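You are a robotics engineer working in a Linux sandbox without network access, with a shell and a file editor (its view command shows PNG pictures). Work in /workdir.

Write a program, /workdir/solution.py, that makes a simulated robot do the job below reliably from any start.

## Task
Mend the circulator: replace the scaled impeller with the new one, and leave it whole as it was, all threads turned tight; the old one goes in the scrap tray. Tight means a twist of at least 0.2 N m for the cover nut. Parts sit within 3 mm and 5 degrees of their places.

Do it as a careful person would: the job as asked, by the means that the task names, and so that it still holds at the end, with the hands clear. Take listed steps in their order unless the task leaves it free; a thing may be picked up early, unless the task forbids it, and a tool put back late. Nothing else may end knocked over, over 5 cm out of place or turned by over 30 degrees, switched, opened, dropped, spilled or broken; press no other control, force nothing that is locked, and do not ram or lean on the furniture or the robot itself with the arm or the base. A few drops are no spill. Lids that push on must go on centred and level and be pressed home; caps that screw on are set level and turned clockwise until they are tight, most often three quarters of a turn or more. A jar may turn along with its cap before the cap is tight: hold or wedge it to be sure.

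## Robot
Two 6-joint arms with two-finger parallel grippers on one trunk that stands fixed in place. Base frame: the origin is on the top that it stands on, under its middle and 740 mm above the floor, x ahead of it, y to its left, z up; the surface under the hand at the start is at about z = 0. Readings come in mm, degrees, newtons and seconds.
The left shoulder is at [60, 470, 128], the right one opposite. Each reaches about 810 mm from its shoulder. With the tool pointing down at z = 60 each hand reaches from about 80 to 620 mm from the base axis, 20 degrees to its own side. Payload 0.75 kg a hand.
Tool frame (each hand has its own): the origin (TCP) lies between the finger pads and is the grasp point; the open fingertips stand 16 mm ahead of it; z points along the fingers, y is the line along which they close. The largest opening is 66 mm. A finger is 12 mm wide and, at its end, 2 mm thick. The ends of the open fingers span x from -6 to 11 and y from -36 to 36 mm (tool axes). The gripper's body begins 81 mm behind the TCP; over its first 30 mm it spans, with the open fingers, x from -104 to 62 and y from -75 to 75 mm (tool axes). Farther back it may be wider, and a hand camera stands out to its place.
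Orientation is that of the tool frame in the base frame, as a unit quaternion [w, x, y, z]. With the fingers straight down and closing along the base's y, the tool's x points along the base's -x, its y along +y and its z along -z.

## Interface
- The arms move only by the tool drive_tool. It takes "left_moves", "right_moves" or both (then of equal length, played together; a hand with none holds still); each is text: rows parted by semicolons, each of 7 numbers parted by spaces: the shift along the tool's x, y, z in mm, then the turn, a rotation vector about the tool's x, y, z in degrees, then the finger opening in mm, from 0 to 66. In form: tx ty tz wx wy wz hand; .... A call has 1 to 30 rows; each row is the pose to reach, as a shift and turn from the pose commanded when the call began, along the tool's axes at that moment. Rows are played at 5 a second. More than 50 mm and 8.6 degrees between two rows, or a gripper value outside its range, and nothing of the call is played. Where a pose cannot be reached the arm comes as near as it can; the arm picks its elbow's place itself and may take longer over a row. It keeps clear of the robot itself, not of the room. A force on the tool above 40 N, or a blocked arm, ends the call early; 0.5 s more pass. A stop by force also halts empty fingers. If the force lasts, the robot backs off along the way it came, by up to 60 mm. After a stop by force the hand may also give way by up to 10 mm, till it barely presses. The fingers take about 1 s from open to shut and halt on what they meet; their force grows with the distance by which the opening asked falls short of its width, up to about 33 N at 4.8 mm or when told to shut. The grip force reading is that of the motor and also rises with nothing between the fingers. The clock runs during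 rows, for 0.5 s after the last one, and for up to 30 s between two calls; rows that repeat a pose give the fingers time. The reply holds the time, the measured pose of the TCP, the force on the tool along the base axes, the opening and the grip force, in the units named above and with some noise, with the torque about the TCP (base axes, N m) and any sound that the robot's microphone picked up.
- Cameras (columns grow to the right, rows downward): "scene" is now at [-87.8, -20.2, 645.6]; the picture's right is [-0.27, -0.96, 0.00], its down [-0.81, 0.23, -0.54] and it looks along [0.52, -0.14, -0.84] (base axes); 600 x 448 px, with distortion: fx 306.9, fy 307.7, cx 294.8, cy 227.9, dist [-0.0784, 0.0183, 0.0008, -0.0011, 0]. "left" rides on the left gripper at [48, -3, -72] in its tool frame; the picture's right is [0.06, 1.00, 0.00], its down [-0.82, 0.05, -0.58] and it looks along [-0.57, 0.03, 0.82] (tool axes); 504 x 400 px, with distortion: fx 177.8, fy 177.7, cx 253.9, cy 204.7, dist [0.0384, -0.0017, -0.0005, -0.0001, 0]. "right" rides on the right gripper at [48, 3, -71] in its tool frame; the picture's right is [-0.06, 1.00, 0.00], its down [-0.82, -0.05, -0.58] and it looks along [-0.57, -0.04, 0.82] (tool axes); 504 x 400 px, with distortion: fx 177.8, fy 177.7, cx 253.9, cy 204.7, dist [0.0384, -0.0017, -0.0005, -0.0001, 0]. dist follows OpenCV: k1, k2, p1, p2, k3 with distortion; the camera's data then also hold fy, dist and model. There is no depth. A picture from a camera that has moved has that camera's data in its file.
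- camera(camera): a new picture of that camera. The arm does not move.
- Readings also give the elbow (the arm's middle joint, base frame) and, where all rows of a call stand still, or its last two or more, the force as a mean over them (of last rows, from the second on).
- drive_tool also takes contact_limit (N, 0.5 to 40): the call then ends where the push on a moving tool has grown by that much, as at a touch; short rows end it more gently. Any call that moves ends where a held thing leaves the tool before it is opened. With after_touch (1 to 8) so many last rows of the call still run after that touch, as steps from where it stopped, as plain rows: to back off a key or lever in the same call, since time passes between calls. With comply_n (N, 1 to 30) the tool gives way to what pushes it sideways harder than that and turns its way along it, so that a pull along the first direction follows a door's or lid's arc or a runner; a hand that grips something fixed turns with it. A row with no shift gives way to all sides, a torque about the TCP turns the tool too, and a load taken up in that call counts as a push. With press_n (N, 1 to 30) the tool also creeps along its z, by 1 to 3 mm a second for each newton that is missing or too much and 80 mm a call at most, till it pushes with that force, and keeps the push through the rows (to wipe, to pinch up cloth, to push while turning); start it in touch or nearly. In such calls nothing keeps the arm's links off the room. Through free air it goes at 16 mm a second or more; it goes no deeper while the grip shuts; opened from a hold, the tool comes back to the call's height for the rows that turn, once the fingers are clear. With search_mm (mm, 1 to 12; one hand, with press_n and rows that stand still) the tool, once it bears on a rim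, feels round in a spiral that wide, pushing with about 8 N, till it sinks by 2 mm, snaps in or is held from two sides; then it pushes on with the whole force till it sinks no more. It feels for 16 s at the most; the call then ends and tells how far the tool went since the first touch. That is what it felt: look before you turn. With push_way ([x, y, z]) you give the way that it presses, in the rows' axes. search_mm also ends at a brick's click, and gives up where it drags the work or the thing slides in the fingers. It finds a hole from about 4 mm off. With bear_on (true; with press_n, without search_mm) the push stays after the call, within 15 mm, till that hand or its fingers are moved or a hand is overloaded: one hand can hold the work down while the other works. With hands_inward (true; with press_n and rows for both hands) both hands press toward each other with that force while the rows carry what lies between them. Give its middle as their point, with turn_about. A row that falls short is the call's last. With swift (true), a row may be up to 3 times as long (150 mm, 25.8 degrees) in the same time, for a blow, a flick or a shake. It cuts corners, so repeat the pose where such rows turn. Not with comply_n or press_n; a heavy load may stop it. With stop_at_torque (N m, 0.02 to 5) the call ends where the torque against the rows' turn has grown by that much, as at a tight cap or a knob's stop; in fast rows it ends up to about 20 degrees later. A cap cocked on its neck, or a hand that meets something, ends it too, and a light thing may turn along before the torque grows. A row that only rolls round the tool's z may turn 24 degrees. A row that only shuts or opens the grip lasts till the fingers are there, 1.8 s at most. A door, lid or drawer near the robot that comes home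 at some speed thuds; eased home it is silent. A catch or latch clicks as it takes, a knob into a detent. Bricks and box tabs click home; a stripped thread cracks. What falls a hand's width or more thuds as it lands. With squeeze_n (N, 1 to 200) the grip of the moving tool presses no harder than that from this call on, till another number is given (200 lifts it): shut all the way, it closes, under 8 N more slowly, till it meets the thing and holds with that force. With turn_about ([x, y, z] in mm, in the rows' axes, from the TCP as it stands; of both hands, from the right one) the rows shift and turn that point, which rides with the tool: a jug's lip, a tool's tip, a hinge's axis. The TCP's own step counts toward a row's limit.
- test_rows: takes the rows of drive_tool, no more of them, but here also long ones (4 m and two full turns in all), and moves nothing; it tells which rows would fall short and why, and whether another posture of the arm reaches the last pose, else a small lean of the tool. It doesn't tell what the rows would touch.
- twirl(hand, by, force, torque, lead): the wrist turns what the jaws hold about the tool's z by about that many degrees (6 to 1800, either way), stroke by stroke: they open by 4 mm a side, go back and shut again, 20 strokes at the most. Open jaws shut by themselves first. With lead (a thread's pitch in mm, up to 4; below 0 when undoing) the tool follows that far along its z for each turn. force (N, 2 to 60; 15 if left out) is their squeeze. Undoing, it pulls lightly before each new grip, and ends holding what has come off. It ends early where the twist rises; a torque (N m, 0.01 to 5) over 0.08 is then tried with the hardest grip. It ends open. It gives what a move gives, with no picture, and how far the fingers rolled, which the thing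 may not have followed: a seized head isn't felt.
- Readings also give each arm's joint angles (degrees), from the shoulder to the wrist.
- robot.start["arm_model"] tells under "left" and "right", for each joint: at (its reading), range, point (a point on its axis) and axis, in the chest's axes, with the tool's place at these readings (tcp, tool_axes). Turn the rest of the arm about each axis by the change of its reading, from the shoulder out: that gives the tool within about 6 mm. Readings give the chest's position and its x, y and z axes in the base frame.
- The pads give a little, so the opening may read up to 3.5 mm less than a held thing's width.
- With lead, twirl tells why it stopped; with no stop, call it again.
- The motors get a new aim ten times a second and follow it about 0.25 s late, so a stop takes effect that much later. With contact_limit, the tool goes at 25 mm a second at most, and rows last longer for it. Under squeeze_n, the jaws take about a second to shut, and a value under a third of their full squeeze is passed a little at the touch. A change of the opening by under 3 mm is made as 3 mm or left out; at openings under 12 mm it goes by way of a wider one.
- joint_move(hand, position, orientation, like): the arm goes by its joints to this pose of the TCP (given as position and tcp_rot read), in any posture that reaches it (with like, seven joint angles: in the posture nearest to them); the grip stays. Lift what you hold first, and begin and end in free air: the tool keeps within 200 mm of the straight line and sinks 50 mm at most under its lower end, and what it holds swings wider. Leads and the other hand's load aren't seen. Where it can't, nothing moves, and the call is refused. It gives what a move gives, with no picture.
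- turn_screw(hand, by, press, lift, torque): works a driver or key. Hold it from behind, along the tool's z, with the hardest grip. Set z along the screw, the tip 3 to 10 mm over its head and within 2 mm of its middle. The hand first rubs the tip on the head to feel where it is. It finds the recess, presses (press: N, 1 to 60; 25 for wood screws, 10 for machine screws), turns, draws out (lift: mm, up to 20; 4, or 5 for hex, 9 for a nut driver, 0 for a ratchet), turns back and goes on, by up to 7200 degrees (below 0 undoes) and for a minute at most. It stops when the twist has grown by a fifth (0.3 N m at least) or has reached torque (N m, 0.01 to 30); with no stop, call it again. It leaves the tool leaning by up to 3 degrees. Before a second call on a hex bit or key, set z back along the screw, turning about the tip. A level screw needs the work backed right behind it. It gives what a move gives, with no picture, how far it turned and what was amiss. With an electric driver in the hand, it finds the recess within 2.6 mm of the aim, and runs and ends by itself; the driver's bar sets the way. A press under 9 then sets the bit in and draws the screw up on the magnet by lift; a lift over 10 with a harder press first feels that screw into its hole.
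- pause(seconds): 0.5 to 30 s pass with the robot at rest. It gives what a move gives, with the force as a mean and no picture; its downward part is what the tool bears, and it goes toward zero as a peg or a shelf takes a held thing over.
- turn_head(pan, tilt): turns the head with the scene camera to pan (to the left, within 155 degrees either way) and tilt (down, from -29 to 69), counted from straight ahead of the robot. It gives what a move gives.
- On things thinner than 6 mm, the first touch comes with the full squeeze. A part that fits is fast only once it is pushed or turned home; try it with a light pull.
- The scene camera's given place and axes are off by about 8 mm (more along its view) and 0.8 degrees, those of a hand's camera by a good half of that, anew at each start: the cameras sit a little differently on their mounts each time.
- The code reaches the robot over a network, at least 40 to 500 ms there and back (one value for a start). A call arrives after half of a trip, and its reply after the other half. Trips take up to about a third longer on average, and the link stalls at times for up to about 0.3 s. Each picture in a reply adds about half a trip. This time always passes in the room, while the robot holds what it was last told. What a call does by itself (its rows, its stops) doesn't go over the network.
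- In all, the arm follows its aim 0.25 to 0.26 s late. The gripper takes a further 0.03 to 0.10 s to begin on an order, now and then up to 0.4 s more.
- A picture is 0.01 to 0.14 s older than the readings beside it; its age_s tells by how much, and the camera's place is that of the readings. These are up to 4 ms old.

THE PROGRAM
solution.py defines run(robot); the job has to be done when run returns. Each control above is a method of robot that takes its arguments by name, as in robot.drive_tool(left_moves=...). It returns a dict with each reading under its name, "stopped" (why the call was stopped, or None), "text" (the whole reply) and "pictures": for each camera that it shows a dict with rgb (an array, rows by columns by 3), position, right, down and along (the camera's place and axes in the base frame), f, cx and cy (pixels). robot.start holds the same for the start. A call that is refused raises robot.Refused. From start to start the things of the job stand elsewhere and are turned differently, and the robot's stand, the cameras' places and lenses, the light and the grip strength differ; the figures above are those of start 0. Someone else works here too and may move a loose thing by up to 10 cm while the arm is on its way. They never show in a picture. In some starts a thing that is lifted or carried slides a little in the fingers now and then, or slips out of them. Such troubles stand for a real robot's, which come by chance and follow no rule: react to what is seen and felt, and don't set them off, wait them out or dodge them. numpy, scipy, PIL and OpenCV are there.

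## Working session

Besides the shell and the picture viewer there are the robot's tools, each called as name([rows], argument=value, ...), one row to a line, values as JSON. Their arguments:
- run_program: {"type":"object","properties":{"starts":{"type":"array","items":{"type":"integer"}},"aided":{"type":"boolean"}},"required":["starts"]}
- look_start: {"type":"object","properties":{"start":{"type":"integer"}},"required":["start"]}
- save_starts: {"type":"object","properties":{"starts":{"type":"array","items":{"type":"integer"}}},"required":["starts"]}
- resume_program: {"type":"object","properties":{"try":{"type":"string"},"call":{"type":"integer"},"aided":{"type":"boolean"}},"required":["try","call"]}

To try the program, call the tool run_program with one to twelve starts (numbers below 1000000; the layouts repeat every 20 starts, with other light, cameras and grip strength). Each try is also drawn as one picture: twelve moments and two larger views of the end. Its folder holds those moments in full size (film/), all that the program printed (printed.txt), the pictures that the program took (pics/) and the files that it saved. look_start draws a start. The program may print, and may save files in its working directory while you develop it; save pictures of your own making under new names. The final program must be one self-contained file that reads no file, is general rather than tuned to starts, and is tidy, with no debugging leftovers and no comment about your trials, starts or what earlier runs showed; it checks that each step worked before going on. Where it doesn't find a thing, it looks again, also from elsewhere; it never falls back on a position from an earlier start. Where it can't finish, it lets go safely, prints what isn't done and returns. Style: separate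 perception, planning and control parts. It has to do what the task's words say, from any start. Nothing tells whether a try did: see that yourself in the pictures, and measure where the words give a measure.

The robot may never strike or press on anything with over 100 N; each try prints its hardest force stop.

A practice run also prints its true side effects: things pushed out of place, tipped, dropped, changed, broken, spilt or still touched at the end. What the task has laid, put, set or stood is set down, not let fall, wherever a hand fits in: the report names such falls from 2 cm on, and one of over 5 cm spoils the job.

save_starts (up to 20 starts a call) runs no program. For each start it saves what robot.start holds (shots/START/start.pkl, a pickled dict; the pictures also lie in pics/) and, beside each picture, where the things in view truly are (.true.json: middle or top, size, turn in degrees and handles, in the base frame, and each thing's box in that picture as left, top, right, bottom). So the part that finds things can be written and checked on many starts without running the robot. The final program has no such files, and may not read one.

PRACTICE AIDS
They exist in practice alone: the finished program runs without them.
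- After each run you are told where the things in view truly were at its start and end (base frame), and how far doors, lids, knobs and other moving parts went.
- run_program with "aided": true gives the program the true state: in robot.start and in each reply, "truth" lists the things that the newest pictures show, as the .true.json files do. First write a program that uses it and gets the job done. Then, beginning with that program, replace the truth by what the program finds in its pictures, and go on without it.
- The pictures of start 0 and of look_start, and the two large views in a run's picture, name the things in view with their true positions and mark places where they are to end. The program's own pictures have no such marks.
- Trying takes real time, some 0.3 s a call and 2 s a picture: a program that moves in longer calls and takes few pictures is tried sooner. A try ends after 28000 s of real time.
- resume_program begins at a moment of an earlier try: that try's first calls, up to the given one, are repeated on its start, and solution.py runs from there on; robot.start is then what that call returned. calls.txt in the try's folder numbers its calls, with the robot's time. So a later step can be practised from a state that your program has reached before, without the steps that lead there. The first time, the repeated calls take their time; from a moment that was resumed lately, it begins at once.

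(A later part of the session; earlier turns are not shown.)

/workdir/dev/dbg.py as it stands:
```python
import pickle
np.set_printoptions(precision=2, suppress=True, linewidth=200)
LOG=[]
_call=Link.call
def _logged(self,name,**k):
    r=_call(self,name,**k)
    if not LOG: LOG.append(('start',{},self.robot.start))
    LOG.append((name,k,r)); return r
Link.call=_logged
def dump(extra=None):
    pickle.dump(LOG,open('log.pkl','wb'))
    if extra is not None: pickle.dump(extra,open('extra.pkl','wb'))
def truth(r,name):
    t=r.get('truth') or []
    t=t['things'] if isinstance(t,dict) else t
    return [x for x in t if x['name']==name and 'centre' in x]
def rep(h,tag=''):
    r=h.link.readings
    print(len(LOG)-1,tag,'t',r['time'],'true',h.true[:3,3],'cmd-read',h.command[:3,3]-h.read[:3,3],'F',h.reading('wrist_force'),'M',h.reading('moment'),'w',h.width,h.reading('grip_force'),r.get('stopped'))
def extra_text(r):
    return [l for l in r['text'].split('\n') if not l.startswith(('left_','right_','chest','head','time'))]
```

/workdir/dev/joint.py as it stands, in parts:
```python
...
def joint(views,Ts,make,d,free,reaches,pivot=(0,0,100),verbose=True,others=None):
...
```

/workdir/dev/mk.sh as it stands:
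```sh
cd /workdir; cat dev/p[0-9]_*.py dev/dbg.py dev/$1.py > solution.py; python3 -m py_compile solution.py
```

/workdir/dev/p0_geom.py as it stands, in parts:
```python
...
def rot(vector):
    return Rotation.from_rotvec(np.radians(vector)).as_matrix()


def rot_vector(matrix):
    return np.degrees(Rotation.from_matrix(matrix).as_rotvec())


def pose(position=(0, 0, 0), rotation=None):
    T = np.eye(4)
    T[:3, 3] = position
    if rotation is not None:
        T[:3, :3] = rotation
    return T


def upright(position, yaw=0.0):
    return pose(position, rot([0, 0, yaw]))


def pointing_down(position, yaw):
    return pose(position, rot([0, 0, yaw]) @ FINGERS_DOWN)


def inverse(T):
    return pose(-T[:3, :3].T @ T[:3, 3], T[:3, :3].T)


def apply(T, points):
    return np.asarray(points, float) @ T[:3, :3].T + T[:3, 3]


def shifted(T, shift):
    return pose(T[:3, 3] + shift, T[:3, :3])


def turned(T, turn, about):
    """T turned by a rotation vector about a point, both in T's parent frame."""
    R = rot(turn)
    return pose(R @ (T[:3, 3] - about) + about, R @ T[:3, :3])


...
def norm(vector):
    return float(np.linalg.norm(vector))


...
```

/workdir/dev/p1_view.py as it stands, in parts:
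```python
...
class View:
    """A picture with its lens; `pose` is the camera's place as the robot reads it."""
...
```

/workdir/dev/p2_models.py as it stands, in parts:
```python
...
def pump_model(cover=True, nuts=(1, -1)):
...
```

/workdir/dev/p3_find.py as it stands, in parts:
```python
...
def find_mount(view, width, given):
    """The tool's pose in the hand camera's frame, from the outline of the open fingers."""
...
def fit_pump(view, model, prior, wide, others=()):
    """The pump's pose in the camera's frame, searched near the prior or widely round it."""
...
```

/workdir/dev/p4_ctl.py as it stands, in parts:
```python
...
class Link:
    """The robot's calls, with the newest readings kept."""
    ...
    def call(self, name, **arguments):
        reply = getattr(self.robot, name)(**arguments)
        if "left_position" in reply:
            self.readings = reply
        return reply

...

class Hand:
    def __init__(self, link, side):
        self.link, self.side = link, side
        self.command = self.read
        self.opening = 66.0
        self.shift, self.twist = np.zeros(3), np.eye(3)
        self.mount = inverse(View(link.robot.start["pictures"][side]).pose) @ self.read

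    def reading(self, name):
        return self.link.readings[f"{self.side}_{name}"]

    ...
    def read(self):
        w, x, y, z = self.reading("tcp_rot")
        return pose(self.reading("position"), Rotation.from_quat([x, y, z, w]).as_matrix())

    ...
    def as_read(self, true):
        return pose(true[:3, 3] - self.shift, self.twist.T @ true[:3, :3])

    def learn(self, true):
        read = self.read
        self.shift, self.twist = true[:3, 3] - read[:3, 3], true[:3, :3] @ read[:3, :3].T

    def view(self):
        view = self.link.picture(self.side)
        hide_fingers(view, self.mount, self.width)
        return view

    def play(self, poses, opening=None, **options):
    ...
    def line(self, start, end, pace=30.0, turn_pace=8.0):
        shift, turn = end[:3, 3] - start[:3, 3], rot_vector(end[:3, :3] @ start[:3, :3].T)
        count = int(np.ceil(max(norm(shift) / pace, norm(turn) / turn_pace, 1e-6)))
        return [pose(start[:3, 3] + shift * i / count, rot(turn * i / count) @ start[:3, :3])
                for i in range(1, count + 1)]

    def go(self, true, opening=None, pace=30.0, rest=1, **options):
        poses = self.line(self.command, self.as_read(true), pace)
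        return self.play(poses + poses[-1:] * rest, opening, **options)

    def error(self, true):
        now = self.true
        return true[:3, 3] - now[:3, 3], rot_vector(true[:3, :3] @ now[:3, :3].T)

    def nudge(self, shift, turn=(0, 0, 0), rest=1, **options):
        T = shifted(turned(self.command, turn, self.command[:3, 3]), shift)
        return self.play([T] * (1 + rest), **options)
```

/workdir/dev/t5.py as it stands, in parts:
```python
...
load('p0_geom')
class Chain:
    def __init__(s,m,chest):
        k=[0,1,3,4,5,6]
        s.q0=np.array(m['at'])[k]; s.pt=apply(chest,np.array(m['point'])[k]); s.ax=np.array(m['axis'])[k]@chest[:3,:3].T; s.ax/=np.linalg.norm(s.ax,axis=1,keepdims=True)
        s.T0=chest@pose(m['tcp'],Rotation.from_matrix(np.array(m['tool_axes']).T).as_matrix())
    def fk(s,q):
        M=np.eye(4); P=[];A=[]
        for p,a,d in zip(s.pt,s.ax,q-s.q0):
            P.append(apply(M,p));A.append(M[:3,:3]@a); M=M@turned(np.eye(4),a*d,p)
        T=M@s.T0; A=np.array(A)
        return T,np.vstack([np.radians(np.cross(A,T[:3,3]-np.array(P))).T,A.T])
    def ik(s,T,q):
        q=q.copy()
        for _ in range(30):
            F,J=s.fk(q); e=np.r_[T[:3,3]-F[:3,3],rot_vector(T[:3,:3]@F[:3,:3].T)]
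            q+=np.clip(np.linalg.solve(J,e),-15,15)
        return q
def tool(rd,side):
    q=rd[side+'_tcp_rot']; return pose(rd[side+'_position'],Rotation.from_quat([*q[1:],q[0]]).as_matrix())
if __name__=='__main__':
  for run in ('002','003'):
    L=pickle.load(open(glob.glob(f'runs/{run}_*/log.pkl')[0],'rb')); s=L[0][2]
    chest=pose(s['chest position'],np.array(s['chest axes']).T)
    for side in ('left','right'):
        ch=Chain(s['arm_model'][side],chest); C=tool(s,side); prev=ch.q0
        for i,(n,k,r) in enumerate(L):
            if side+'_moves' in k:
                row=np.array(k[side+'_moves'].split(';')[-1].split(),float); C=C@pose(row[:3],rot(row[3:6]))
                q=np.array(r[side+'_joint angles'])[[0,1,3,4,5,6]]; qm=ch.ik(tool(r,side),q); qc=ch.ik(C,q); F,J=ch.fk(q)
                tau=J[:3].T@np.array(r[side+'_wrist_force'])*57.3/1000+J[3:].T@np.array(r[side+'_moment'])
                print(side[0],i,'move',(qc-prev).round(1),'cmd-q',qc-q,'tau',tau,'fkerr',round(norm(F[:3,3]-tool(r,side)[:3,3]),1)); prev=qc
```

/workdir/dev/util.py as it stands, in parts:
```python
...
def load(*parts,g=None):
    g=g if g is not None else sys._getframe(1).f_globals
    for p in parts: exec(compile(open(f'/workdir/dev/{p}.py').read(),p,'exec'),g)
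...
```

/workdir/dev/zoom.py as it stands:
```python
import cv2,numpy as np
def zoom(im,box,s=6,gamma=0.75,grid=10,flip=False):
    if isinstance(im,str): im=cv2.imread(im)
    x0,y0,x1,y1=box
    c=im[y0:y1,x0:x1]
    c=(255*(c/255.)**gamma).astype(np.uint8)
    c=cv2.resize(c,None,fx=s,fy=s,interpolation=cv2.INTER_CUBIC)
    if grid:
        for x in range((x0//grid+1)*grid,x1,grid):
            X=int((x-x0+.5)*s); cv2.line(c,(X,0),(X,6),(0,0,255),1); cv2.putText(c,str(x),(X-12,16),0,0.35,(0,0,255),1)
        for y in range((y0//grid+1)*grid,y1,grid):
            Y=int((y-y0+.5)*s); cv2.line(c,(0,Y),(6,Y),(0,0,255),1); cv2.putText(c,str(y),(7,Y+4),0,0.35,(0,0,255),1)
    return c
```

```bash
cd /workdir; cat > dev/t7.py <<'E'
from util import *
from t5 import *
import sys
L=pickle.load(open(sys.argv[1]+'/log.pkl','rb')); s=L[0][2]
chest=pose(s['chest position'],np.array(s['chest axes']).T)
for side in sys.argv[2:]:
    ch=Chain(s['arm_model'][side],chest); C=tool(s,side); prev=ch.q0; pq=prev
    for i,(n,k,r) in enumerate(L):
        if side+'_moves' in k:
            row=np.array(k[side+'_moves'].split(';')[-1].split(),float); C=C@pose(row[:3],rot(row[3:6]))
            q=np.array(r[side+'_joint angles'])[[0,1,3,4,5,6]]; qm=ch.ik(tool(r,side),q); qc=ch.ik(C,q); F,J=ch.fk(q)
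            f=lambda v:' '.join('%6.2f'%x for x in v)
            print(side[0],'%3d'%i,'dcmd',f(qc-prev),'| dq',f(q-pq),'| cmd-q',f(qc-q)); prev=qc; pq=q
E
cd dev; python3 t7.py ../runs/004_start5 left right
```

```text
l   1 dcmd  32.28 -12.78   4.02   0.13   7.66  32.47 | dq  32.68 -12.22   4.59  -0.29   7.38  32.61 | cmd-q  -0.40  -0.56  -0.57   0.42   0.28  -0.14
l   3 dcmd  37.31  36.80 -21.54   0.02 -15.28  37.31 | dq  37.00  36.40 -21.50  -0.40 -14.90  37.00 | cmd-q  -0.08  -0.17  -0.61   0.83  -0.10   0.17
l   5 dcmd  -0.38   0.61  -0.45   0.42   1.44 -49.52 | dq  -0.10   0.80  -0.50   0.20   1.30 -48.70 | cmd-q  -0.36  -0.35  -0.57   1.05   0.04  -0.65
l   7 dcmd   0.01  -0.00   0.01  -0.04  -0.00 -50.00 | dq   0.00   0.20  -0.30   0.00  -0.10 -50.20 | cmd-q  -0.36  -0.56  -0.26   1.01   0.14  -0.45
l   9 dcmd  -0.01   0.00  -0.01   0.04   0.00  50.00 | dq   0.00   0.00  -0.10  -0.10   0.20  49.30 | cmd-q  -0.36  -0.55  -0.17   1.15  -0.06   0.25
l  11 dcmd  -0.01  -0.01   0.01   0.03  -0.03  50.00 | dq   0.00   0.10   0.00   0.10  -0.10  50.00 | cmd-q  -0.37  -0.66  -0.16   1.08   0.01   0.25
l  13 dcmd  -0.00  -0.01   0.02  -0.01  -0.04  50.00 | dq   0.00   0.00   0.20   0.00  -0.20  50.30 | cmd-q  -0.37  -0.67  -0.34   1.07   0.16  -0.05
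l  15 dcmd   0.00  -0.01   0.01  -0.02  -0.02  40.00 | dq   0.00   0.00  -0.10  -0.10   0.20  39.80 | cmd-q  -0.37  -0.68  -0.23   1.15  -0.06   0.15
l  17 dcmd  -0.00   0.02  -0.03   0.03   0.07 -90.00 | dq   0.00   0.00   0.00   0.10   0.20 -89.10 | cmd-q  -0.37  -0.66  -0.26   1.08  -0.19  -0.75
l  19 dcmd  -0.00  -0.12   3.05  -0.00  -2.93  -0.02 | dq   0.00   0.00   2.30   0.00  -2.70  -0.40 | cmd-q  -0.37  -0.77   0.49   1.08  -0.42  -0.38
l  20 dcmd  -0.35  -0.81   0.55   1.17  -0.45  -0.45 | dq  -0.30   0.00   0.90   1.00  -0.80  -0.50 | cmd-q  -0.42  -1.58   0.14   1.24  -0.07  -0.33
l  21 dcmd  -0.08  -0.71  -0.55   0.14   0.39   0.07 | dq  -0.10  -0.50   0.00   0.10   0.40  -0.10 | cmd-q  -0.40  -1.79  -0.41   1.28  -0.08  -0.16
l  22 dcmd   0.07  -0.29  -0.43  -0.13  -0.14   0.20 | dq  -0.10  -0.40  -0.50   0.20   0.10   0.00 | cmd-q  -0.23  -1.69  -0.34   0.96  -0.32   0.04
l  23 dcmd   0.07   0.14  -0.00  -0.24  -0.05   0.19 | dq   0.00   0.00   0.00   0.00   0.00   0.00 | cmd-q  -0.17  -1.55  -0.34   0.72  -0.37   0.23
l  24 dcmd   0.07   0.11   0.11  -0.24  -0.13   0.20 | dq   0.00   0.00   0.00  -0.30  -0.30   0.20 | cmd-q  -0.09  -1.44  -0.24   0.77  -0.20   0.23
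l  25 dcmd   0.09   0.06   0.22   0.14   0.09   0.01 | dq   0.00   0.00   0.00  -0.10  -0.20   0.20 | cmd-q  -0.01  -1.38  -0.02   1.02   0.09   0.04
l  26 dcmd   0.06   0.13   0.15   0.17   0.35  -0.24 | dq   0.00   0.00   0.10   0.00   0.30   0.00 | cmd-q   0.06  -1.25   0.03   1.18   0.14  -0.19
l  27 dcmd  -0.85   2.01  -1.04  -1.02   0.29  -0.90 | dq  -0.20   0.80   0.00  -0.70   0.10  -0.20 | cmd-q  -0.59  -0.04  -1.01   0.86   0.33  -0.90
l  28 dcmd  -0.59   0.03  -1.07   0.90   0.39  -1.02 | dq  -0.70   0.30  -1.30   0.80   0.50  -1.20 | cmd-q  -0.48  -0.31  -0.78   0.96   0.22  -0.72
l  29 dcmd   0.09  -0.38   0.43   0.15  -0.30   0.23 | dq   0.00   0.00  -0.20   0.10   0.00   0.00 | cmd-q  -0.39  -0.69  -0.16   1.01  -0.09  -0.49
l  30 dcmd   0.14  -0.35   0.49  -0.09  -0.12   0.40 | dq   0.00   0.00   0.10   0.00  -0.20   0.00 | cmd-q  -0.25  -1.04   0.23   0.92  -0.01  -0.09
l  31 dcmd   0.13  -0.38   0.43  -0.09  -0.03   0.27 | dq   0.00   0.00   0.50  -0.30   0.00   0.40 | cmd-q  -0.11  -1.42   0.16   1.13  -0.04  -0.22
l  32 dcmd   0.13  -0.39  -0.03   0.22  -0.04  -0.18 | dq   0.10  -0.10   0.10   0.00  -0.10   0.00 | cmd-q  -0.08  -1.71   0.03   1.34   0.02  -0.40
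l  33 dcmd  -0.06  -0.21  -0.21   0.29   0.11  -0.14 | dq   0.00  -0.30   0.00   0.60   0.00   0.00 | cmd-q  -0.14  -1.62  -0.18   1.03   0.13  -0.54
l  34 dcmd   0.03   0.02  -0.18  -0.45   0.17  -0.06 | dq   0.00   0.00   0.00  -0.50   0.20  -0.10 | cmd-q  -0.11  -1.60  -0.36   1.08   0.10  -0.50
l  35 dcmd   0.38   0.99   1.20  -0.92  -0.56   0.75 | dq   0.10   0.00   1.20  -0.60  -0.70   0.00 | cmd-q   0.17  -0.61  -0.36   0.76   0.25   0.25
l  36 dcmd   0.13  -0.54  -0.42   0.79   0.34   0.28 | dq   0.30   0.00  -0.30   0.40   0.70   0.50 | cmd-q  -0.00  -1.15  -0.48   1.15  -0.11   0.03
l  37 dcmd  -0.15  -0.61  -0.03   0.37  -0.49  -0.36 | dq   0.00  -0.10   0.00   0.40  -0.40   0.00 | cmd-q  -0.15  -1.66  -0.51   1.11  -0.20  -0.33
l  38 dcmd  -0.12  -0.47  -0.09  -0.10  -0.02  -0.21 | dq   0.00  -0.40   0.00   0.00  -0.20   0.00 | cmd-q  -0.27  -1.73  -0.60   1.02  -0.03  -0.54
l  39 dcmd  -0.12  -0.04  -0.12  -0.09   0.18  -0.32 | dq   0.00  -0.20   0.00  -0.10   0.00  -0.10 | cmd-q  -0.39  -1.57  -0.72   1.02   0.16  -0.76
l  40 dcmd  -0.16   0.16  -0.01   0.04   0.18  -0.12 | dq   0.00  -0.10  -0.10   0.00   0.20  -0.40 | cmd-q  -0.55  -1.31  -0.63   1.06   0.14  -0.48
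l  41 dcmd  -0.15   0.10   0.14   0.01  -0.18   0.21 | dq  -0.20   0.00   0.00   0.00   0.00   0.00 | cmd-q  -0.51  -1.21  -0.49   1.07  -0.04  -0.27
l  42 dcmd   0.10   0.21   0.04  -0.03  -0.09   0.24 | dq   0.00   0.00   0.00   0.00   0.00   0.00 | cmd-q  -0.41  -1.00  -0.44   1.04  -0.13  -0.03
l  43 dcmd   0.69   2.27  -1.77  -0.97   1.25   0.52 | dq   0.10   1.30  -1.20  -0.70   0.60   0.20 | cmd-q   0.19  -0.04  -1.01   0.77   0.52   0.29
l  44 dcmd   0.16   0.03  -1.15   0.74   0.61   0.21 | dq   0.40   0.10  -1.10   0.10   0.70   0.30 | cmd-q  -0.06  -0.11  -1.07   1.41   0.43   0.20
l  45 dcmd  -0.20  -0.16   0.07   0.65  -0.21  -0.05 | dq   0.00   0.10  -0.40   0.70   0.30   0.20 | cmd-q  -0.26  -0.37  -0.59   1.36  -0.08  -0.04
l  46 dcmd  -0.18  -0.26   0.51  -0.02  -0.43  -0.27 | dq   0.00   0.00   0.00   0.00  -0.30   0.00 | cmd-q  -0.43  -0.63  -0.08   1.34  -0.21  -0.32
l  47 dcmd  -0.19  -0.30   0.53  -0.10  -0.19  -0.28 | dq  -0.20   0.00   0.70   0.00  -0.50  -0.10 | cmd-q  -0.42  -0.93  -0.26   1.24   0.10  -0.50
l  48 dcmd  -0.00  -0.32  -0.13  -0.12   0.22  -0.09 | dq  -0.10   0.00   0.00   0.00   0.20  -0.10 | cmd-q  -0.32  -1.25  -0.38   1.12   0.12  -0.48
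l  49 dcmd   0.04  -0.23  -0.26  -0.08   0.16  -0.05 | dq   0.00   0.00  -0.20   0.00   0.50   0.00 | cmd-q  -0.28  -1.48  -0.44   1.04  -0.22  -0.53
l  50 dcmd   0.05  -0.21   0.02  -0.10  -0.40  -0.05 | dq   0.00   0.00  -0.10   0.00  -0.30  -0.10 | cmd-q  -0.23  -1.68  -0.33   0.95  -0.32  -0.48
l  51 dcmd -36.36 -36.32  21.58  -2.04  16.82 -36.30 | dq -36.00 -37.30  21.40  -1.60  16.60 -36.20 | cmd-q  -0.59  -0.70  -0.15   0.50  -0.11  -0.59
r   2 dcmd -16.50 -12.55   5.31  -0.17   6.27 -16.19 | dq -16.65 -12.36   5.44   0.11   6.01 -16.30 | cmd-q   0.15  -0.19  -0.13  -0.28   0.26   0.11
r  52 dcmd  37.36  36.77 -21.48   0.02 -15.31  37.35 | dq  37.30  36.60 -21.00  -0.40 -15.20  37.00 | cmd-q   0.21  -0.03  -0.62   0.14   0.16   0.47
r  54 dcmd  -0.67  -0.75   0.77   2.52  -0.79 -50.81 | dq  -0.10   0.00  -0.10   2.20  -0.40 -49.80 | cmd-q  -0.37  -0.78   0.25   0.46  -0.23  -0.54
r  56 dcmd   0.00   0.01  -0.02  -0.04   0.01 -50.00 | dq   0.00   0.00   0.10   0.00   0.20 -50.00 | cmd-q  -0.36  -0.77   0.13   0.42  -0.42  -0.54
r  58 dcmd  -0.00  -0.01   0.02   0.04  -0.01  50.00 | dq   0.00   0.00  -0.10   0.00  -0.20  49.10 | cmd-q  -0.37  -0.78   0.25   0.46  -0.23   0.36
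r  60 dcmd   0.00  -0.01   0.02   0.03  -0.03  50.00 | dq   0.00  -0.10   0.00  -0.10   0.20  50.00 | cmd-q  -0.36  -0.69   0.27   0.59  -0.47   0.37
r  62 dcmd   0.01  -0.00   0.00  -0.00  -0.04  50.01 | dq  -0.10   0.00   0.00   0.20  -0.30  50.10 | cmd-q  -0.25  -0.70   0.27   0.38  -0.20   0.28
r  64 dcmd   0.01   0.01  -0.01  -0.02  -0.02  40.00 | dq   0.00   0.00  -0.10  -0.20  -0.30  39.90 | cmd-q  -0.25  -0.69   0.36   0.56   0.08   0.38
r  66 dcmd  -0.01  -0.00   0.01   0.03   0.05 -90.01 | dq   0.00   0.00   0.10   0.30   0.60 -89.30 | cmd-q  -0.26  -0.69   0.27   0.29  -0.47  -0.33
r  68 dcmd   0.00  -0.12   3.05  -0.00  -2.93  -0.13 | dq   0.00   0.00   2.10   0.00  -2.60  -0.10 | cmd-q  -0.26  -0.81   1.22   0.28  -0.79  -0.36
r  69 dcmd  -0.30  -0.74   1.10   0.31  -0.76  -0.38 | dq  -0.10   0.00   1.30   0.00  -1.10  -0.20 | cmd-q  -0.46  -1.56   1.02   0.59  -0.45  -0.54
r  70 dcmd  -0.15  -0.69  -0.17   0.25   0.30  -0.18 | dq  -0.10  -0.80   0.20   0.10   0.10   0.00 | cmd-q  -0.51  -1.45   0.65   0.74  -0.25  -0.72
r  71 dcmd  -0.07   0.07  -0.36   0.15   0.30  -0.09 | dq  -0.10  -0.10   0.00   0.40   0.10  -0.10 | cmd-q  -0.48  -1.28   0.28   0.49  -0.05  -0.71
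r  72 dcmd   0.01   0.06  -0.32  -0.27   0.11  -0.15 | dq  -0.10   0.00   0.00  -0.30   0.30  -0.40 | cmd-q  -0.37  -1.22  -0.04   0.52  -0.24  -0.46
r  73 dcmd   0.07   0.18  -0.44   0.15  -0.11   0.25 | dq   0.00   0.00  -0.40   0.10   0.00   0.00 | cmd-q  -0.30  -1.04  -0.08   0.56  -0.35  -0.20
r  74 dcmd   0.09   0.12   0.13  -0.02  -0.21   0.38 | dq   0.00   0.00   0.00   0.10  -0.60   0.00 | cmd-q  -0.21  -0.92   0.05   0.44   0.04   0.18
r  75 dcmd   0.11   0.13   0.14  -0.12   0.35   0.44 | dq   0.00   0.00  -0.10  -0.20   0.80   0.30 | cmd-q  -0.10  -0.80   0.29   0.52  -0.41   0.32
r  76 dcmd  -0.68   1.53  -1.07  -0.42   0.41  -1.18 | dq  -0.30   0.80  -0.50  -0.10   0.10  -0.30 | cmd-q  -0.49  -0.07  -0.28   0.20  -0.10  -0.56
r  77 dcmd  -0.48   0.01  -0.33   0.17  -0.01  -0.53 | dq  -0.50   0.30  -0.80   0.00   0.20  -0.50 | cmd-q  -0.47  -0.35   0.19   0.37  -0.31  -0.59
r  78 dcmd   0.01  -0.40   0.60   0.13  -0.44  -0.17 | dq   0.00   0.00   0.00   0.00  -0.40  -0.50 | cmd-q  -0.46  -0.75   0.80   0.50  -0.36  -0.26
r  79 dcmd   0.05  -0.33   0.52   0.11   0.15   0.49 | dq   0.00   0.00   0.50   0.20  -0.10   0.00 | cmd-q  -0.41  -1.08   0.81   0.41  -0.11   0.23
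r  80 dcmd  -0.01  -0.25  -0.10   0.04   0.29   0.31 | dq   0.00   0.00   0.00   0.00   0.40   0.50 | cmd-q  -0.42  -1.34   0.71   0.45  -0.21   0.04
r  81 dcmd   0.01  -0.22  -0.11   0.06  -0.07  -0.04 | dq   0.00  -0.10   0.00   0.00   0.00   0.00 | cmd-q  -0.41  -1.46   0.60   0.51  -0.28  -0.00
r  82 dcmd   0.02  -0.15  -0.19   0.06  -0.05  -0.03 | dq   0.00   0.00   0.00   0.10  -0.10   0.00 | cmd-q  -0.38  -1.61   0.41   0.47  -0.23  -0.03
r  83 dcmd   0.08  -0.17  -0.10  -0.10  -0.07   0.02 | dq  -0.10  -0.10   0.00   0.00   0.20   0.00 | cmd-q  -0.21  -1.68   0.31   0.37  -0.50  -0.01
r  84 dcmd   0.75   1.68  -0.54  -0.47   0.26   0.38 | dq   0.30   0.00   0.00  -0.50  -0.30   0.20 | cmd-q   0.25  -0.00  -0.23   0.40   0.06   0.17
r  85 dcmd   0.29   0.04  -0.30   0.44   0.14   0.16 | dq   0.30   0.20  -0.30   0.20   0.20   0.30 | cmd-q   0.24  -0.16  -0.24   0.64   0.00   0.03
r  86 dcmd  -0.09  -0.11  -0.03   0.23  -0.07  -0.13 | dq   0.00   0.00  -0.10   0.30   0.20   0.00 | cmd-q   0.14  -0.27  -0.16   0.56  -0.27  -0.11
r  87 dcmd  -0.04  -0.12   0.15  -0.14  -0.25  -0.11 | dq   0.00   0.00  -0.10   0.00   0.00   0.00 | cmd-q   0.10  -0.40   0.09   0.43  -0.53  -0.21
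r  88 dcmd  -0.05  -0.14   0.21  -0.13  -0.29  -0.11 | dq   0.00   0.00   0.00   0.00  -0.60  -0.20 | cmd-q   0.05  -0.54   0.30   0.29  -0.21  -0.13
r  89 dcmd  -0.07  -0.20   0.26  -0.09   0.23   0.01 | dq   0.00   0.00   0.00  -0.20   0.40   0.00 | cmd-q  -0.02  -0.75   0.55   0.41  -0.38  -0.11
r  90 dcmd  -0.09  -0.10   0.13   0.03  -0.07   0.10 | dq   0.00   0.00   0.00   0.00   0.00   0.00 | cmd-q  -0.11  -0.85   0.68   0.44  -0.45  -0.01
r  91 dcmd  -0.13  -0.07   0.08   0.14  -0.01   0.06 | dq   0.00   0.00   0.00   0.00   0.00   0.00 | cmd-q  -0.24  -0.92   0.76   0.58  -0.47   0.05
r  92 dcmd  -0.04  -0.32   0.53  -0.48   0.35  -0.20 | dq   0.00   0.00   0.40  -0.10   0.00   0.00 | cmd-q  -0.28  -1.23   0.88   0.20  -0.12  -0.15
r  93 dcmd  -0.32  -1.07   0.62   0.21  -0.00  -0.24 | dq  -0.30  -0.90   0.90   0.00   0.10  -0.30 | cmd-q  -0.30  -1.41   0.61   0.40  -0.22  -0.10
r  94 dcmd  -0.01  -0.25  -0.03   0.20  -0.18   0.06 | dq   0.00  -0.40   0.10   0.10  -0.40   0.00 | cmd-q  -0.31  -1.26   0.47   0.51  -0.00  -0.04
r  95 dcmd  -0.03   0.08  -0.24   0.10   0.27   0.07 | dq   0.00   0.00   0.10   0.00   0.10   0.00 | cmd-q  -0.33  -1.19   0.13   0.60   0.17   0.03
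r  96 dcmd  -0.03   0.06  -0.20   0.14   0.14   0.06 | dq   0.00   0.00   0.00   0.40   0.20   0.00 | cmd-q  -0.36  -1.13  -0.07   0.34   0.11   0.09
r  97 dcmd   0.07   0.08  -0.15  -0.39  -0.15   0.12 | dq   0.00   0.00  -0.10  -0.30   0.00   0.10 | cmd-q  -0.29  -1.05  -0.11   0.25  -0.04   0.11
r  98 dcmd   0.04   0.18  -0.24   0.08  -0.08  -0.01 | dq  -0.10   0.00  -0.20   0.00   0.10   0.00 | cmd-q  -0.15  -0.87  -0.15   0.33  -0.22   0.11
r  99 dcmd   0.05   0.23  -0.13   0.04  -0.14   0.00 | dq   0.00  -0.10  -0.30   0.00   0.00   0.00 | cmd-q  -0.10  -0.54   0.01   0.36  -0.36   0.11
r 100 dcmd -37.16 -34.76  17.68  -0.28  20.01 -36.56 | dq -37.30 -34.80  18.10   0.30  19.50 -36.30 | cmd-q   0.04  -0.50  -0.40  -0.21   0.14  -0.15
```

```bash
cd /workdir; python3 - <<'E'
s=open('dev/p4_ctl.py').read()
s=s.replace('''class Hand:
''','''class Chain:
    """An arm's six turning joints, from the robot's own model."""

    def __init__(self, start, side):
        model = start["arm_model"][side]
        chest = pose(start["chest position"], np.array(start["chest axes"]).T)
        self.live = [i for i, (low, high) in enumerate(model["range"]) if high > low]
        self.zero = np.array(model["at"])[self.live]
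        self.points = apply(chest, np.array(model["point"])[self.live])
        axes = np.array(model["axis"])[self.live] @ chest[:3, :3].T
        self.axes = axes / np.linalg.norm(axes, axis=1, keepdims=True)
        self.tcp = apply(chest, model["tcp"])

    def jacobian(self, angles):
        """The tool's shift and turn for a degree of each joint."""
        M, points, axes = np.eye(4), [], []
        for point, axis, angle in zip(self.points, self.axes, np.array(angles)[self.live] - self.zero):
            points.append(apply(M, point))
            axes.append(M[:3, :3] @ axis)
            M = M @ turned(np.eye(4), axis * angle, point)
        return np.vstack([np.radians(np.cross(axes, apply(M, self.tcp) - points)).T, np.array(axes).T])


def difference(a, b):
    """The shift and turn that take pose b to pose a."""
    return np.r_[a[:3, 3] - b[:3, 3], rot_vector(a[:3, :3] @ b[:3, :3].T)]


DEAD_BAND = np.array([0.25, 0.7, 0.4, 0.2, 0.15, 0.3])


class Hand:
''')
s=s.replace('''        self.opening = 66.0
''','''        self.opening = 66.0
        self.chain = Chain(link.robot.start, side)
        self.band = np.array([-DEAD_BAND, DEAD_BAND])
''')
s=s[:s.index('    def go(')]+'''    def go(self, true, opening=None, pace=30.0, rest=1, **options):
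        before = self.angles
        poses = self.line(self.command, self.as_read(true), pace)
        reply = self.play(poses + poses[-1:] * rest, opening, **options)
        moved = self.angles - before
        middle = self.lead - np.clip(moved / 0.5, -1, 1) * DEAD_BAND
        self.band = np.array([middle - DEAD_BAND, middle + DEAD_BAND])
        return reply

    @property
    def angles(self):
        return np.array(self.reading("joint angles"))[self.chain.live]

    @property
    def lead(self):
        return np.linalg.solve(self.chain.jacobian(self.reading("joint angles")), difference(self.command, self.read))

    def steer(self, true, rest=1, **options):
        """One short step to a pose; each joint that has to move is led across its dead band."""
        J, before = self.chain.jacobian(self.reading("joint angles")), self.read
        wanted = np.linalg.solve(J, difference(true, self.true))
        low, high = self.band
        idle = np.clip(self.lead, 0.8 * low + 0.2 * high, 0.2 * low + 0.8 * high)
        aim = np.where(np.abs(wanted) < 0.06, idle, wanted + np.where(wanted > 0, high, low))
        step = J @ aim
        T = shifted(turned(before, step[3:], before[:3, 3]), step[:3])
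        reply = self.play(self.line(self.command, T, 10) + [T] * rest, **options)
        moved, lead = np.linalg.solve(J, difference(self.read, before)), self.lead
        high = np.where((moved > 0.12) & (wanted > 0), lead, np.maximum(high, lead))
        low = np.where((moved < -0.12) & (wanted < 0), lead, np.minimum(low, lead))
        low = np.where(wanted > 0, np.clip(low, high - 3 * DEAD_BAND, high - DEAD_BAND), low)
        high = np.where(wanted < 0, np.clip(high, low + DEAD_BAND, low + 3 * DEAD_BAND), high)
        self.band = np.array([low, high])
        return reply


'''
open('dev/p4_ctl.py','w').write(s)
E
cat > dev/e4.py <<'E'
def run(robot):
    link=Link(robot); H={s:Hand(link,s) for s in ('left','right')}; out=[]
    try:
        c=truth(robot.start,'pump cover')[0]['centre']; W=upright((c[0],c[1],0)); m=pump_model()
        for s,h in H.items():
            f=find_mount(View(robot.start['pictures'][s]),h.width,h.mount); h.mount=f.T
        home=lambda s:pointing_down((280,330 if s=='left' else -330,330),0)
        for s,h in H.items(): h.go(home(s))
        s='left' if c[1]>=0 else 'right'; h=H[s]; sg=1 if s=='left' else -1
        def look(wide=False,m=m):
            v=h.view(); f=fit_pump(v,m,inverse(h.camera)@W,wide); o=h.true
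            if f.score>0.5: h.learn(W@inverse(f.T)@h.mount)
            print('look',round(f.score,2),difference(h.true,o),[(x['centre'],x['yaw'],x['tilt']) for x in truth(LOG[-1][2],'cover nut')])
        def settle(T,n=7,stop=True):
            e=[]
            for i in range(n):
                d=difference(T,h.true); e.append(d[:3].round(1).tolist())
                if stop and norm(d[:2])<0.6 and abs(d[2])<1.2 and norm(d[3:5])<.7: break
                h.steer(T)
            print(e,d[3:],'band',h.band[1]-h.band[0])
        p=np.array([c[0],c[1]+sg*35,205.]); h.go(pointing_down(p,0)); look(True)
        for d in ([0,0,-15],[8,0,0],[-3,2,0],[0,-5,3]):
            p=p+d; T=pointing_down(p,0); h.go(T); settle(T,7,False)
        N=np.array([c[0],c[1]+sg*56,0.])
        h.go(pointing_down(N+(0,0,165),0),40); settle(pointing_down(N+(0,0,160),0)); look()
        for z in (152,143,135):
            h.steer(pointing_down(N+(0,0,z),0)); settle(pointing_down(N+(0,0,z),0))
        look(); settle(pointing_down(N+(0,0,135),0)); rep(h)
        for k in range(4):
            r=link.call('twirl',hand=s,by=-360,force=30,lead=-1.0); rep(h); print(extra_text(r),[k for k in r if not k.startswith(('left','right'))],h.angles)
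            look(m=pump_model(nuts=(-sg,)))
    finally: dump(out)
E
sh dev/mk.sh e4
```

```text
(no output)
```

run_program(starts=[0,5,10], aided=true)

```text
start 0: the program ran to its end; ended at 101 s after 58 calls; force stops 0; side effects: none; picture: runs/005_start0/film.png
truly, at the start (base frame, mm): new impeller middle [194.0, -33.0, 13.0], turned 66.0 degrees; pump cover middle [270.0, 100.0, 124.0], turned -90.0 degrees; cover nut middle [270.0, 156.0, 122.0], turned -90.0 degrees; cover nut middle [270.0, 44.0, 122.0], turned -90.0 degrees; scaled impeller middle [270.0, 100.0, 105.0], turned -90.0 degrees; scrap tray top [267.0, -172.0, 4.0], turned 152.0 degrees; scrap tray middle [267.0, -172.0, 15.0], turned 152.0 degrees; leaflet middle [592.0, 248.0, 133.0], turned -96.0 degrees
truly, at the end (base frame, mm): new impeller middle [194.0, -33.0, 13.0], turned 66.0 degrees; pump cover middle [270.0, 100.0, 124.0], turned -90.0 degrees; cover nut middle [270.0, 156.0, 122.0], turned -81.0 degrees; cover nut middle [270.0, 44.0, 122.0], turned -90.0 degrees; scaled impeller middle [270.0, 100.0, 105.0], turned -90.0 degrees; scrap tray top [267.0, -172.0, 4.0], turned 152.0 degrees; leaflet middle [592.0, 248.0, 133.0], turned -96.0 degrees; scrap tray middle [267.0, -172.0, 15.0], turned 152.0 degrees
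 1.15 0.4  0.25 0.15 0.51]
[[-0.1, -0.0, -0.8]] [-0.15 -0.06 -0.11] band [0.75 1.1  0.62 0.25 0.45 0.35]
look 0.8 [-0.28 -0.08 -0.34  0.17  0.16 -0.22] [([270.0, 156.0, 122.0], -90.0, 0), ([270.0, 44.0, 122.0], -90.0, 0)]
[[0.2, 0.0, -0.4]] [-0.32 -0.22  0.11] band [0.75 1.1  0.62 0.25 0.45 0.35]
50  t 53.9 true [269.79 155.97 135.43] cmd-read [-1.58  0.24 -4.45] F [0.9, -0.5, 4.4] M [0.15, 0.05, -0.11] w 39.9 0.1 None
51  t 94.4 true [270.59 154.47 150.23] cmd-read [ -2.38   1.74 -19.25] F [-1.8, 1.1, 0.1] M [-0.07, -0.1, -0.01] w 0.0 26.1 the grip shut on nothing
['fingers rolled: -8.0', 'strokes: 1', 'stopped: the grip shut on nothing'] ['stopped', 'text', 'time', 'chest position', 'chest axes', 'head pan, tilt', 'fingers rolled', 'strokes', 'truth', 'pictures'] [55.3  6.7 96.7  0.8 79.7 57.2]
look 0.82 [ 0.14  0.08  0.22 -0.13 -0.14  0.14] [([270.0, 156.0, 122.0], -81.0, 0), ([270.0, 44.0, 122.0], -90.0, 0)]
53  t 96.7 true [270.64 154.65 150.35] cmd-read [ -2.28   1.64 -19.15] F [-1.3, 1.3, 1.3] M [-0.08, -0.07, -0.03] w 0.0 25.9 the jaws are shut, and hold nothing
['fingers rolled: 0.0', 'strokes: 0', 'stopped: the jaws are shut, and hold nothing'] ['stopped', 'text', 'time', 'chest position', 'chest axes', 'head pan, tilt', 'fingers rolled', 'strokes', 'truth', 'pictures'] [55.3  6.7 96.7  0.8 79.7 57.2]
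look 0.81 [ 0.05 -0.05 -0.04  0.01  0.02  0.  ] [([270.0, 156.0, 122.0], -81.0, 0), ([270.0, 44.0, 122.0], -90.0, 0)]
55  t 98.9 true [270.68 154.6  150.11] cmd-read [ -2.28   1.64 -18.95] F [0.3, 0.9, 1.5] M [-0.05, -0.07, -0.01] w 0.0 26.0 the jaws are shut, and hold nothing
['fingers rolled: 0.0', 'strokes: 0', 'stopped: the jaws are shut, and hold nothing'] ['stopped', 'text', 'time', 'chest position', 'chest axes', 'head pan, tilt', 'fingers rolled', 'strokes', 'truth', 'pictures'] [55.3  6.8 96.7  0.8 79.7 57.2]
look 0.82 [-0.03  0.03  0.07 -0.1   0.01  0.  ] [([270.0, 156.0, 122.0], -81.0, 0), ([270.0, 44.0, 122.0], -90.0, 0)]
57  t 101.2 true [270.65 154.64 150.07] cmd-read [ -2.28   1.64 -18.85] F [-1.3, 0.4, 0.4] M [-0.01, -0.06, 0.01] w 0.0 25.7 the jaws are shut, and hold nothing
['fingers rolled: 0.0', 'strokes: 0', 'stopped: the jaws are shut, and hold nothing'] ['stopped', 'text', 'time', 'chest position', 'chest axes', 'head pan, tilt', 'fingers rolled', 'strokes', 'truth', 'pictures'] [55.3  6.8 96.7  0.8 79.7 57.2]
look 0.82 [-0.    0.02 -0.04  0.03  0.04 -0.01] [([270.0, 156.0, 122.0], -81.0, 0), ([270.0, 44.0, 122.0], -90.0, 0)]

start 5: the program ran to its end; ended at 253 s after 55 calls; force stops 0; side effects: none; picture: runs/005_start5/film.png
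truly, at the start (base frame, mm): new impeller middle [199.0, -112.0, 13.0], turned 88.0 degrees; pump cover middle [220.0, 0.0, 124.0], turned -90.0 degrees; cover nut middle [220.0, 56.0, 122.0], turned -90.0 degrees; cover nut middle [220.0, -56.0, 122.0], turned -90.0 degrees; scaled impeller middle [220.0, 0.0, 105.0], turned -90.0 degrees; scrap tray top [176.0, -245.0, 4.0], turned -158.0 degrees; scrap tray middle [176.0, -245.0, 15.0], turned -158.0 degrees; leaflet middle [490.0, 116.0, 133.0], turned -106.0 degrees
truly, at the end (base frame, mm): new impeller middle [199.0, -112.0, 13.0], turned 88.0 degrees; pump cover middle [220.0, 0.0, 124.0], turned -90.0 degrees; cover nut middle [220.0, 56.0, 122.0], turned -29.0 degrees; cover nut middle [220.0, -56.0, 122.0], turned -90.0 degrees; scaled impeller middle [220.0, 0.0, 105.0], turned -90.0 degrees; scrap tray top [176.0, -245.0, 4.0], turned -158.0 degrees; leaflet middle [490.0, 116.0, 133.0], turned -106.0 degrees; scrap tray middle [176.0, -245.0, 15.0], turned -158.0 degrees
-0.4]] [ 0.06 -0.02 -0.05] band [0.59 1.37 0.95 0.2  0.18 0.62]
[[-0.2, 0.1, -0.7]] [-0.06 -0.13  0.06] band [0.65 1.28 1.2  0.2  0.45 0.62]
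[[-0.4, -0.3, -0.6]] [-0.06 -0.02  0.06] band [0.65 1.29 1.2  0.2  0.45 0.71]
look 0.83 [ 0.08 -0.07 -0.44  0.01  0.13 -0.13] [([220.0, 56.0, 122.0], -90.0, 0), ([220.0, -56.0, 122.0], -90.0, 0)]
[[-0.4, -0.2, -0.2]] [-0.07 -0.15  0.19] band [0.65 1.29 1.2  0.2  0.45 0.71]
47  t 57.4 true [220.44  56.21 135.18] cmd-read [-3.37 -0.94  0.05] F [0.6, -0.8, 3.0] M [0.04, 0.15, -0.05] w 40.0 0.0 None
48  t 84.2 true [219.74  56.61 134.58] cmd-read [-2.67 -1.34  0.65] F [-1.7, 2.1, -0.4] M [-0.13, -0.14, -0.05] w 24.0 33.1 the arm has no room for the strokes
['fingers rolled: -63.0', 'strokes: 4', 'stopped: the arm has no room for the strokes'] ['stopped', 'text', 'time', 'chest position', 'chest axes', 'head pan, tilt', 'fingers rolled', 'strokes', 'truth', 'pictures'] [ 68.3  18.8  82.8   0.7  80.1 175.1]
look 0.8 [-0.06 -0.03 -0.41  0.11 -0.43  0.34] [([220.0, 56.0, 122.0], -29.0, 0), ([220.0, -56.0, 122.0], -90.0, 0)]
50  t 107.5 true [219.78  56.58 134.47] cmd-read [-2.77 -1.34  0.35] F [0.0, -1.7, 0.7] M [0.24, -0.2, -0.03] w 24.0 32.8 the arm has no room for the strokes
['fingers rolled: -3.0', 'strokes: 3', 'stopped: the arm has no room for the strokes'] ['stopped', 'text', 'time', 'chest position', 'chest axes', 'head pan, tilt', 'fingers rolled', 'strokes', 'truth', 'pictures'] [ 68.   18.8  82.8   1.4  80.2 175. ]
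look 0.81 [ 0.08  0.05 -0.05 -0.02 -0.1  -0.03] [([220.0, 56.0, 122.0], -28.0, 0), ([220.0, -56.0, 122.0], -90.0, 0)]
52  t 169.3 true [221.06  58.43 123.02] cmd-read [-3.97 -3.14 11.75] F [-0.2, 1.8, 2.0] M [0.09, 0.12, -0.14] w 65.8 0.0 None
['fingers rolled: -3.0', 'strokes: 3'] ['stopped', 'text', 'time', 'chest position', 'chest axes', 'head pan, tilt', 'fingers rolled', 'strokes', 'truth', 'pictures'] [ 67.5  19.7  83.7   2.   79.3 175.2]
look 0.76 [-0.08 -0.38  0.1   0.22  0.08  0.05] [([220.0, 56.0, 122.0], -29.0, 0), ([220.0, -56.0, 122.0], -90.0, 0)]
54  t 253.0 true [220.68  58.35 109.12] cmd-read [-3.67 -3.44 25.75] F [-0.7, 0.8, 0.8] M [-0.01, -0.07, -0.14] w 65.5 0.0 None
['fingers rolled: -2.0', 'strokes: 3'] ['stopped', 'text', 'time', 'chest position', 'chest axes', 'head pan, tilt', 'fingers rolled', 'strokes', 'truth', 'pictures'] [ 67.3  20.5  85.3   2.6  77.3 175. ]
look 0.77 [-0.25  0.37  0.12  0.12  0.11  0.04] [([220.0, 56.0, 122.0], -29.0, 0), ([220.0, -56.0, 122.0], -90.0, 0)]

start 10: the program ran to its end; ended at 231 s after 55 calls; force stops 0; side effects: mend nut is still touched; picture: runs/005_start10/film.png
truly, at the start (base frame, mm): new impeller middle [238.0, -224.0, 13.0], turned 73.0 degrees; pump cover middle [220.0, -100.0, 124.0], turned -90.0 degrees; cover nut middle [220.0, -44.0, 122.0], turned -90.0 degrees; cover nut middle [220.0, -156.0, 122.0], turned -90.0 degrees; scaled impeller middle [220.0, -100.0, 105.0], turned -90.0 degrees; scrap tray top [88.0, -233.0, 4.0], turned 5.0 degrees; scrap tray middle [88.0, -233.0, 15.0], turned 5.0 degrees
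truly, at the end (base frame, mm): new impeller middle [238.0, -224.0, 13.0], turned 73.0 degrees; pump cover middle [220.0, -100.0, 124.0], turned -90.0 degrees; cover nut middle [220.0, -44.0, 122.0], turned -90.0 degrees; cover nut middle [220.0, -156.0, 123.0], turned -73.0 degrees; scaled impeller middle [220.0, -100.0, 105.0], turned -90.0 degrees; scrap tray top [88.0, -233.0, 4.0], turned 5.0 degrees; scrap tray middle [88.0, -233.0, 15.0], turned 5.0 degrees; leaflet middle [563.0, 90.0, 133.0], turned -89.0 degrees
7 1.22 0.72 0.38 0.3  0.71]
[[-0.1, -0.3, 0.3]] [-0.07 -0.1  -0.  ] band [0.67 1.18 0.72 0.5  0.24 0.71]
look 0.82 [ 0.16  0.2  -0.17 -0.07 -0.    0.16] [([220.0, -44.0, 122.0], -90.0, 0), ([220.0, -156.0, 122.0], -90.0, 0)]
[[-0.3, -0.5, 0.5]] [-0.   -0.09 -0.16] band [0.67 1.18 0.72 0.5  0.24 0.71]
47  t 57.1 true [ 220.26 -155.51  134.55] cmd-read [-1.56 -0.3  -2.78] F [0.4, 0.4, 4.0] M [-0.13, 0.02, -0.06] w 40.0 0.1 None
48  t 136.6 true [ 221.76 -156.81  130.75] cmd-read [-3.06  1.    1.02] F [0.3, -0.3, 0.4] M [0.07, -0.1, -0.07] w 65.8 0.0 None
['fingers rolled: -192.0', 'strokes: 5'] ['stopped', 'text', 'time', 'chest position', 'chest axes', 'head pan, tilt', 'fingers rolled', 'strokes', 'truth', 'pictures'] [  62.8    3.4  104.9   -0.2   74.6 -175. ]
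look 0.83 [-0.15  0.31  0.59 -0.67  0.11 -0.23] [([220.0, -44.0, 122.0], -90.0, 0), ([220.0, -156.0, 123.0], 104.0, 0)]
50  t 224.9 true [ 219.2  -151.91  147.74] cmd-read [ -0.66  -3.6  -15.38] F [-1.2, -0.5, 1.6] M [0.05, -0.08, -0.02] w 0.0 24.8 the grip shut on nothing
['fingers rolled: -178.0', 'strokes: 4', 'stopped: the grip shut on nothing'] ['stopped', 'text', 'time', 'chest position', 'chest axes', 'head pan, tilt', 'fingers rolled', 'strokes', 'truth', 'pictures'] [  63.6    2.9  102.3   -0.3   77.5 -116.3]
look 0.79 [-0.31 -0.38 -0.29  0.29 -0.14  0.06] [([220.0, -44.0, 122.0], -90.0, 0), ([220.0, -156.0, 123.0], -73.0, 0)]
52  t 227.7 true [ 218.99 -152.29  147.45] cmd-read [ -0.76  -3.6  -15.38] F [-1.0, 0.2, 1.9] M [0.06, -0.08, -0.03] w 0.0 24.7 the jaws are shut, and hold nothing
['fingers rolled: 0.0', 'strokes: 0', 'stopped: the jaws are shut, and hold nothing'] ['stopped', 'text', 'time', 'chest position', 'chest axes', 'head pan, tilt', 'fingers rolled', 'strokes', 'truth', 'pictures'] [  63.6    2.9  102.3   -0.3   77.5 -116.3]
look 0.78 [-0.07 -0.02 -0.05 -0.02 -0.02  0.02] [([220.0, -44.0, 122.0], -90.0, 0), ([220.0, -156.0, 123.0], -73.0, 0)]
54  t 230.4 true [ 218.92 -152.3   147.39] cmd-read [ -0.76  -3.6  -15.38] F [-1.0, 1.3, 1.4] M [0.06, -0.11, -0.05] w 0.0 24.7 the jaws are shut, and hold nothing
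['fingers rolled: 0.0', 'strokes: 0', 'stopped: the jaws are shut, and hold nothing'] ['stopped', 'text', 'time', 'chest position', 'chest axes', 'head pan, tilt', 'fingers rolled', 'strokes', 'truth', 'pictures'] [  63.5    2.9  102.3   -0.3   77.6 -116.3]
look 0.78 [ 0.03 -0.06  0.    0.01  0.02 -0.02] [([220.0, -44.0, 122.0], -90.0, 0), ([220.0, -156.0, 123.0], -73.0, 0)]
```

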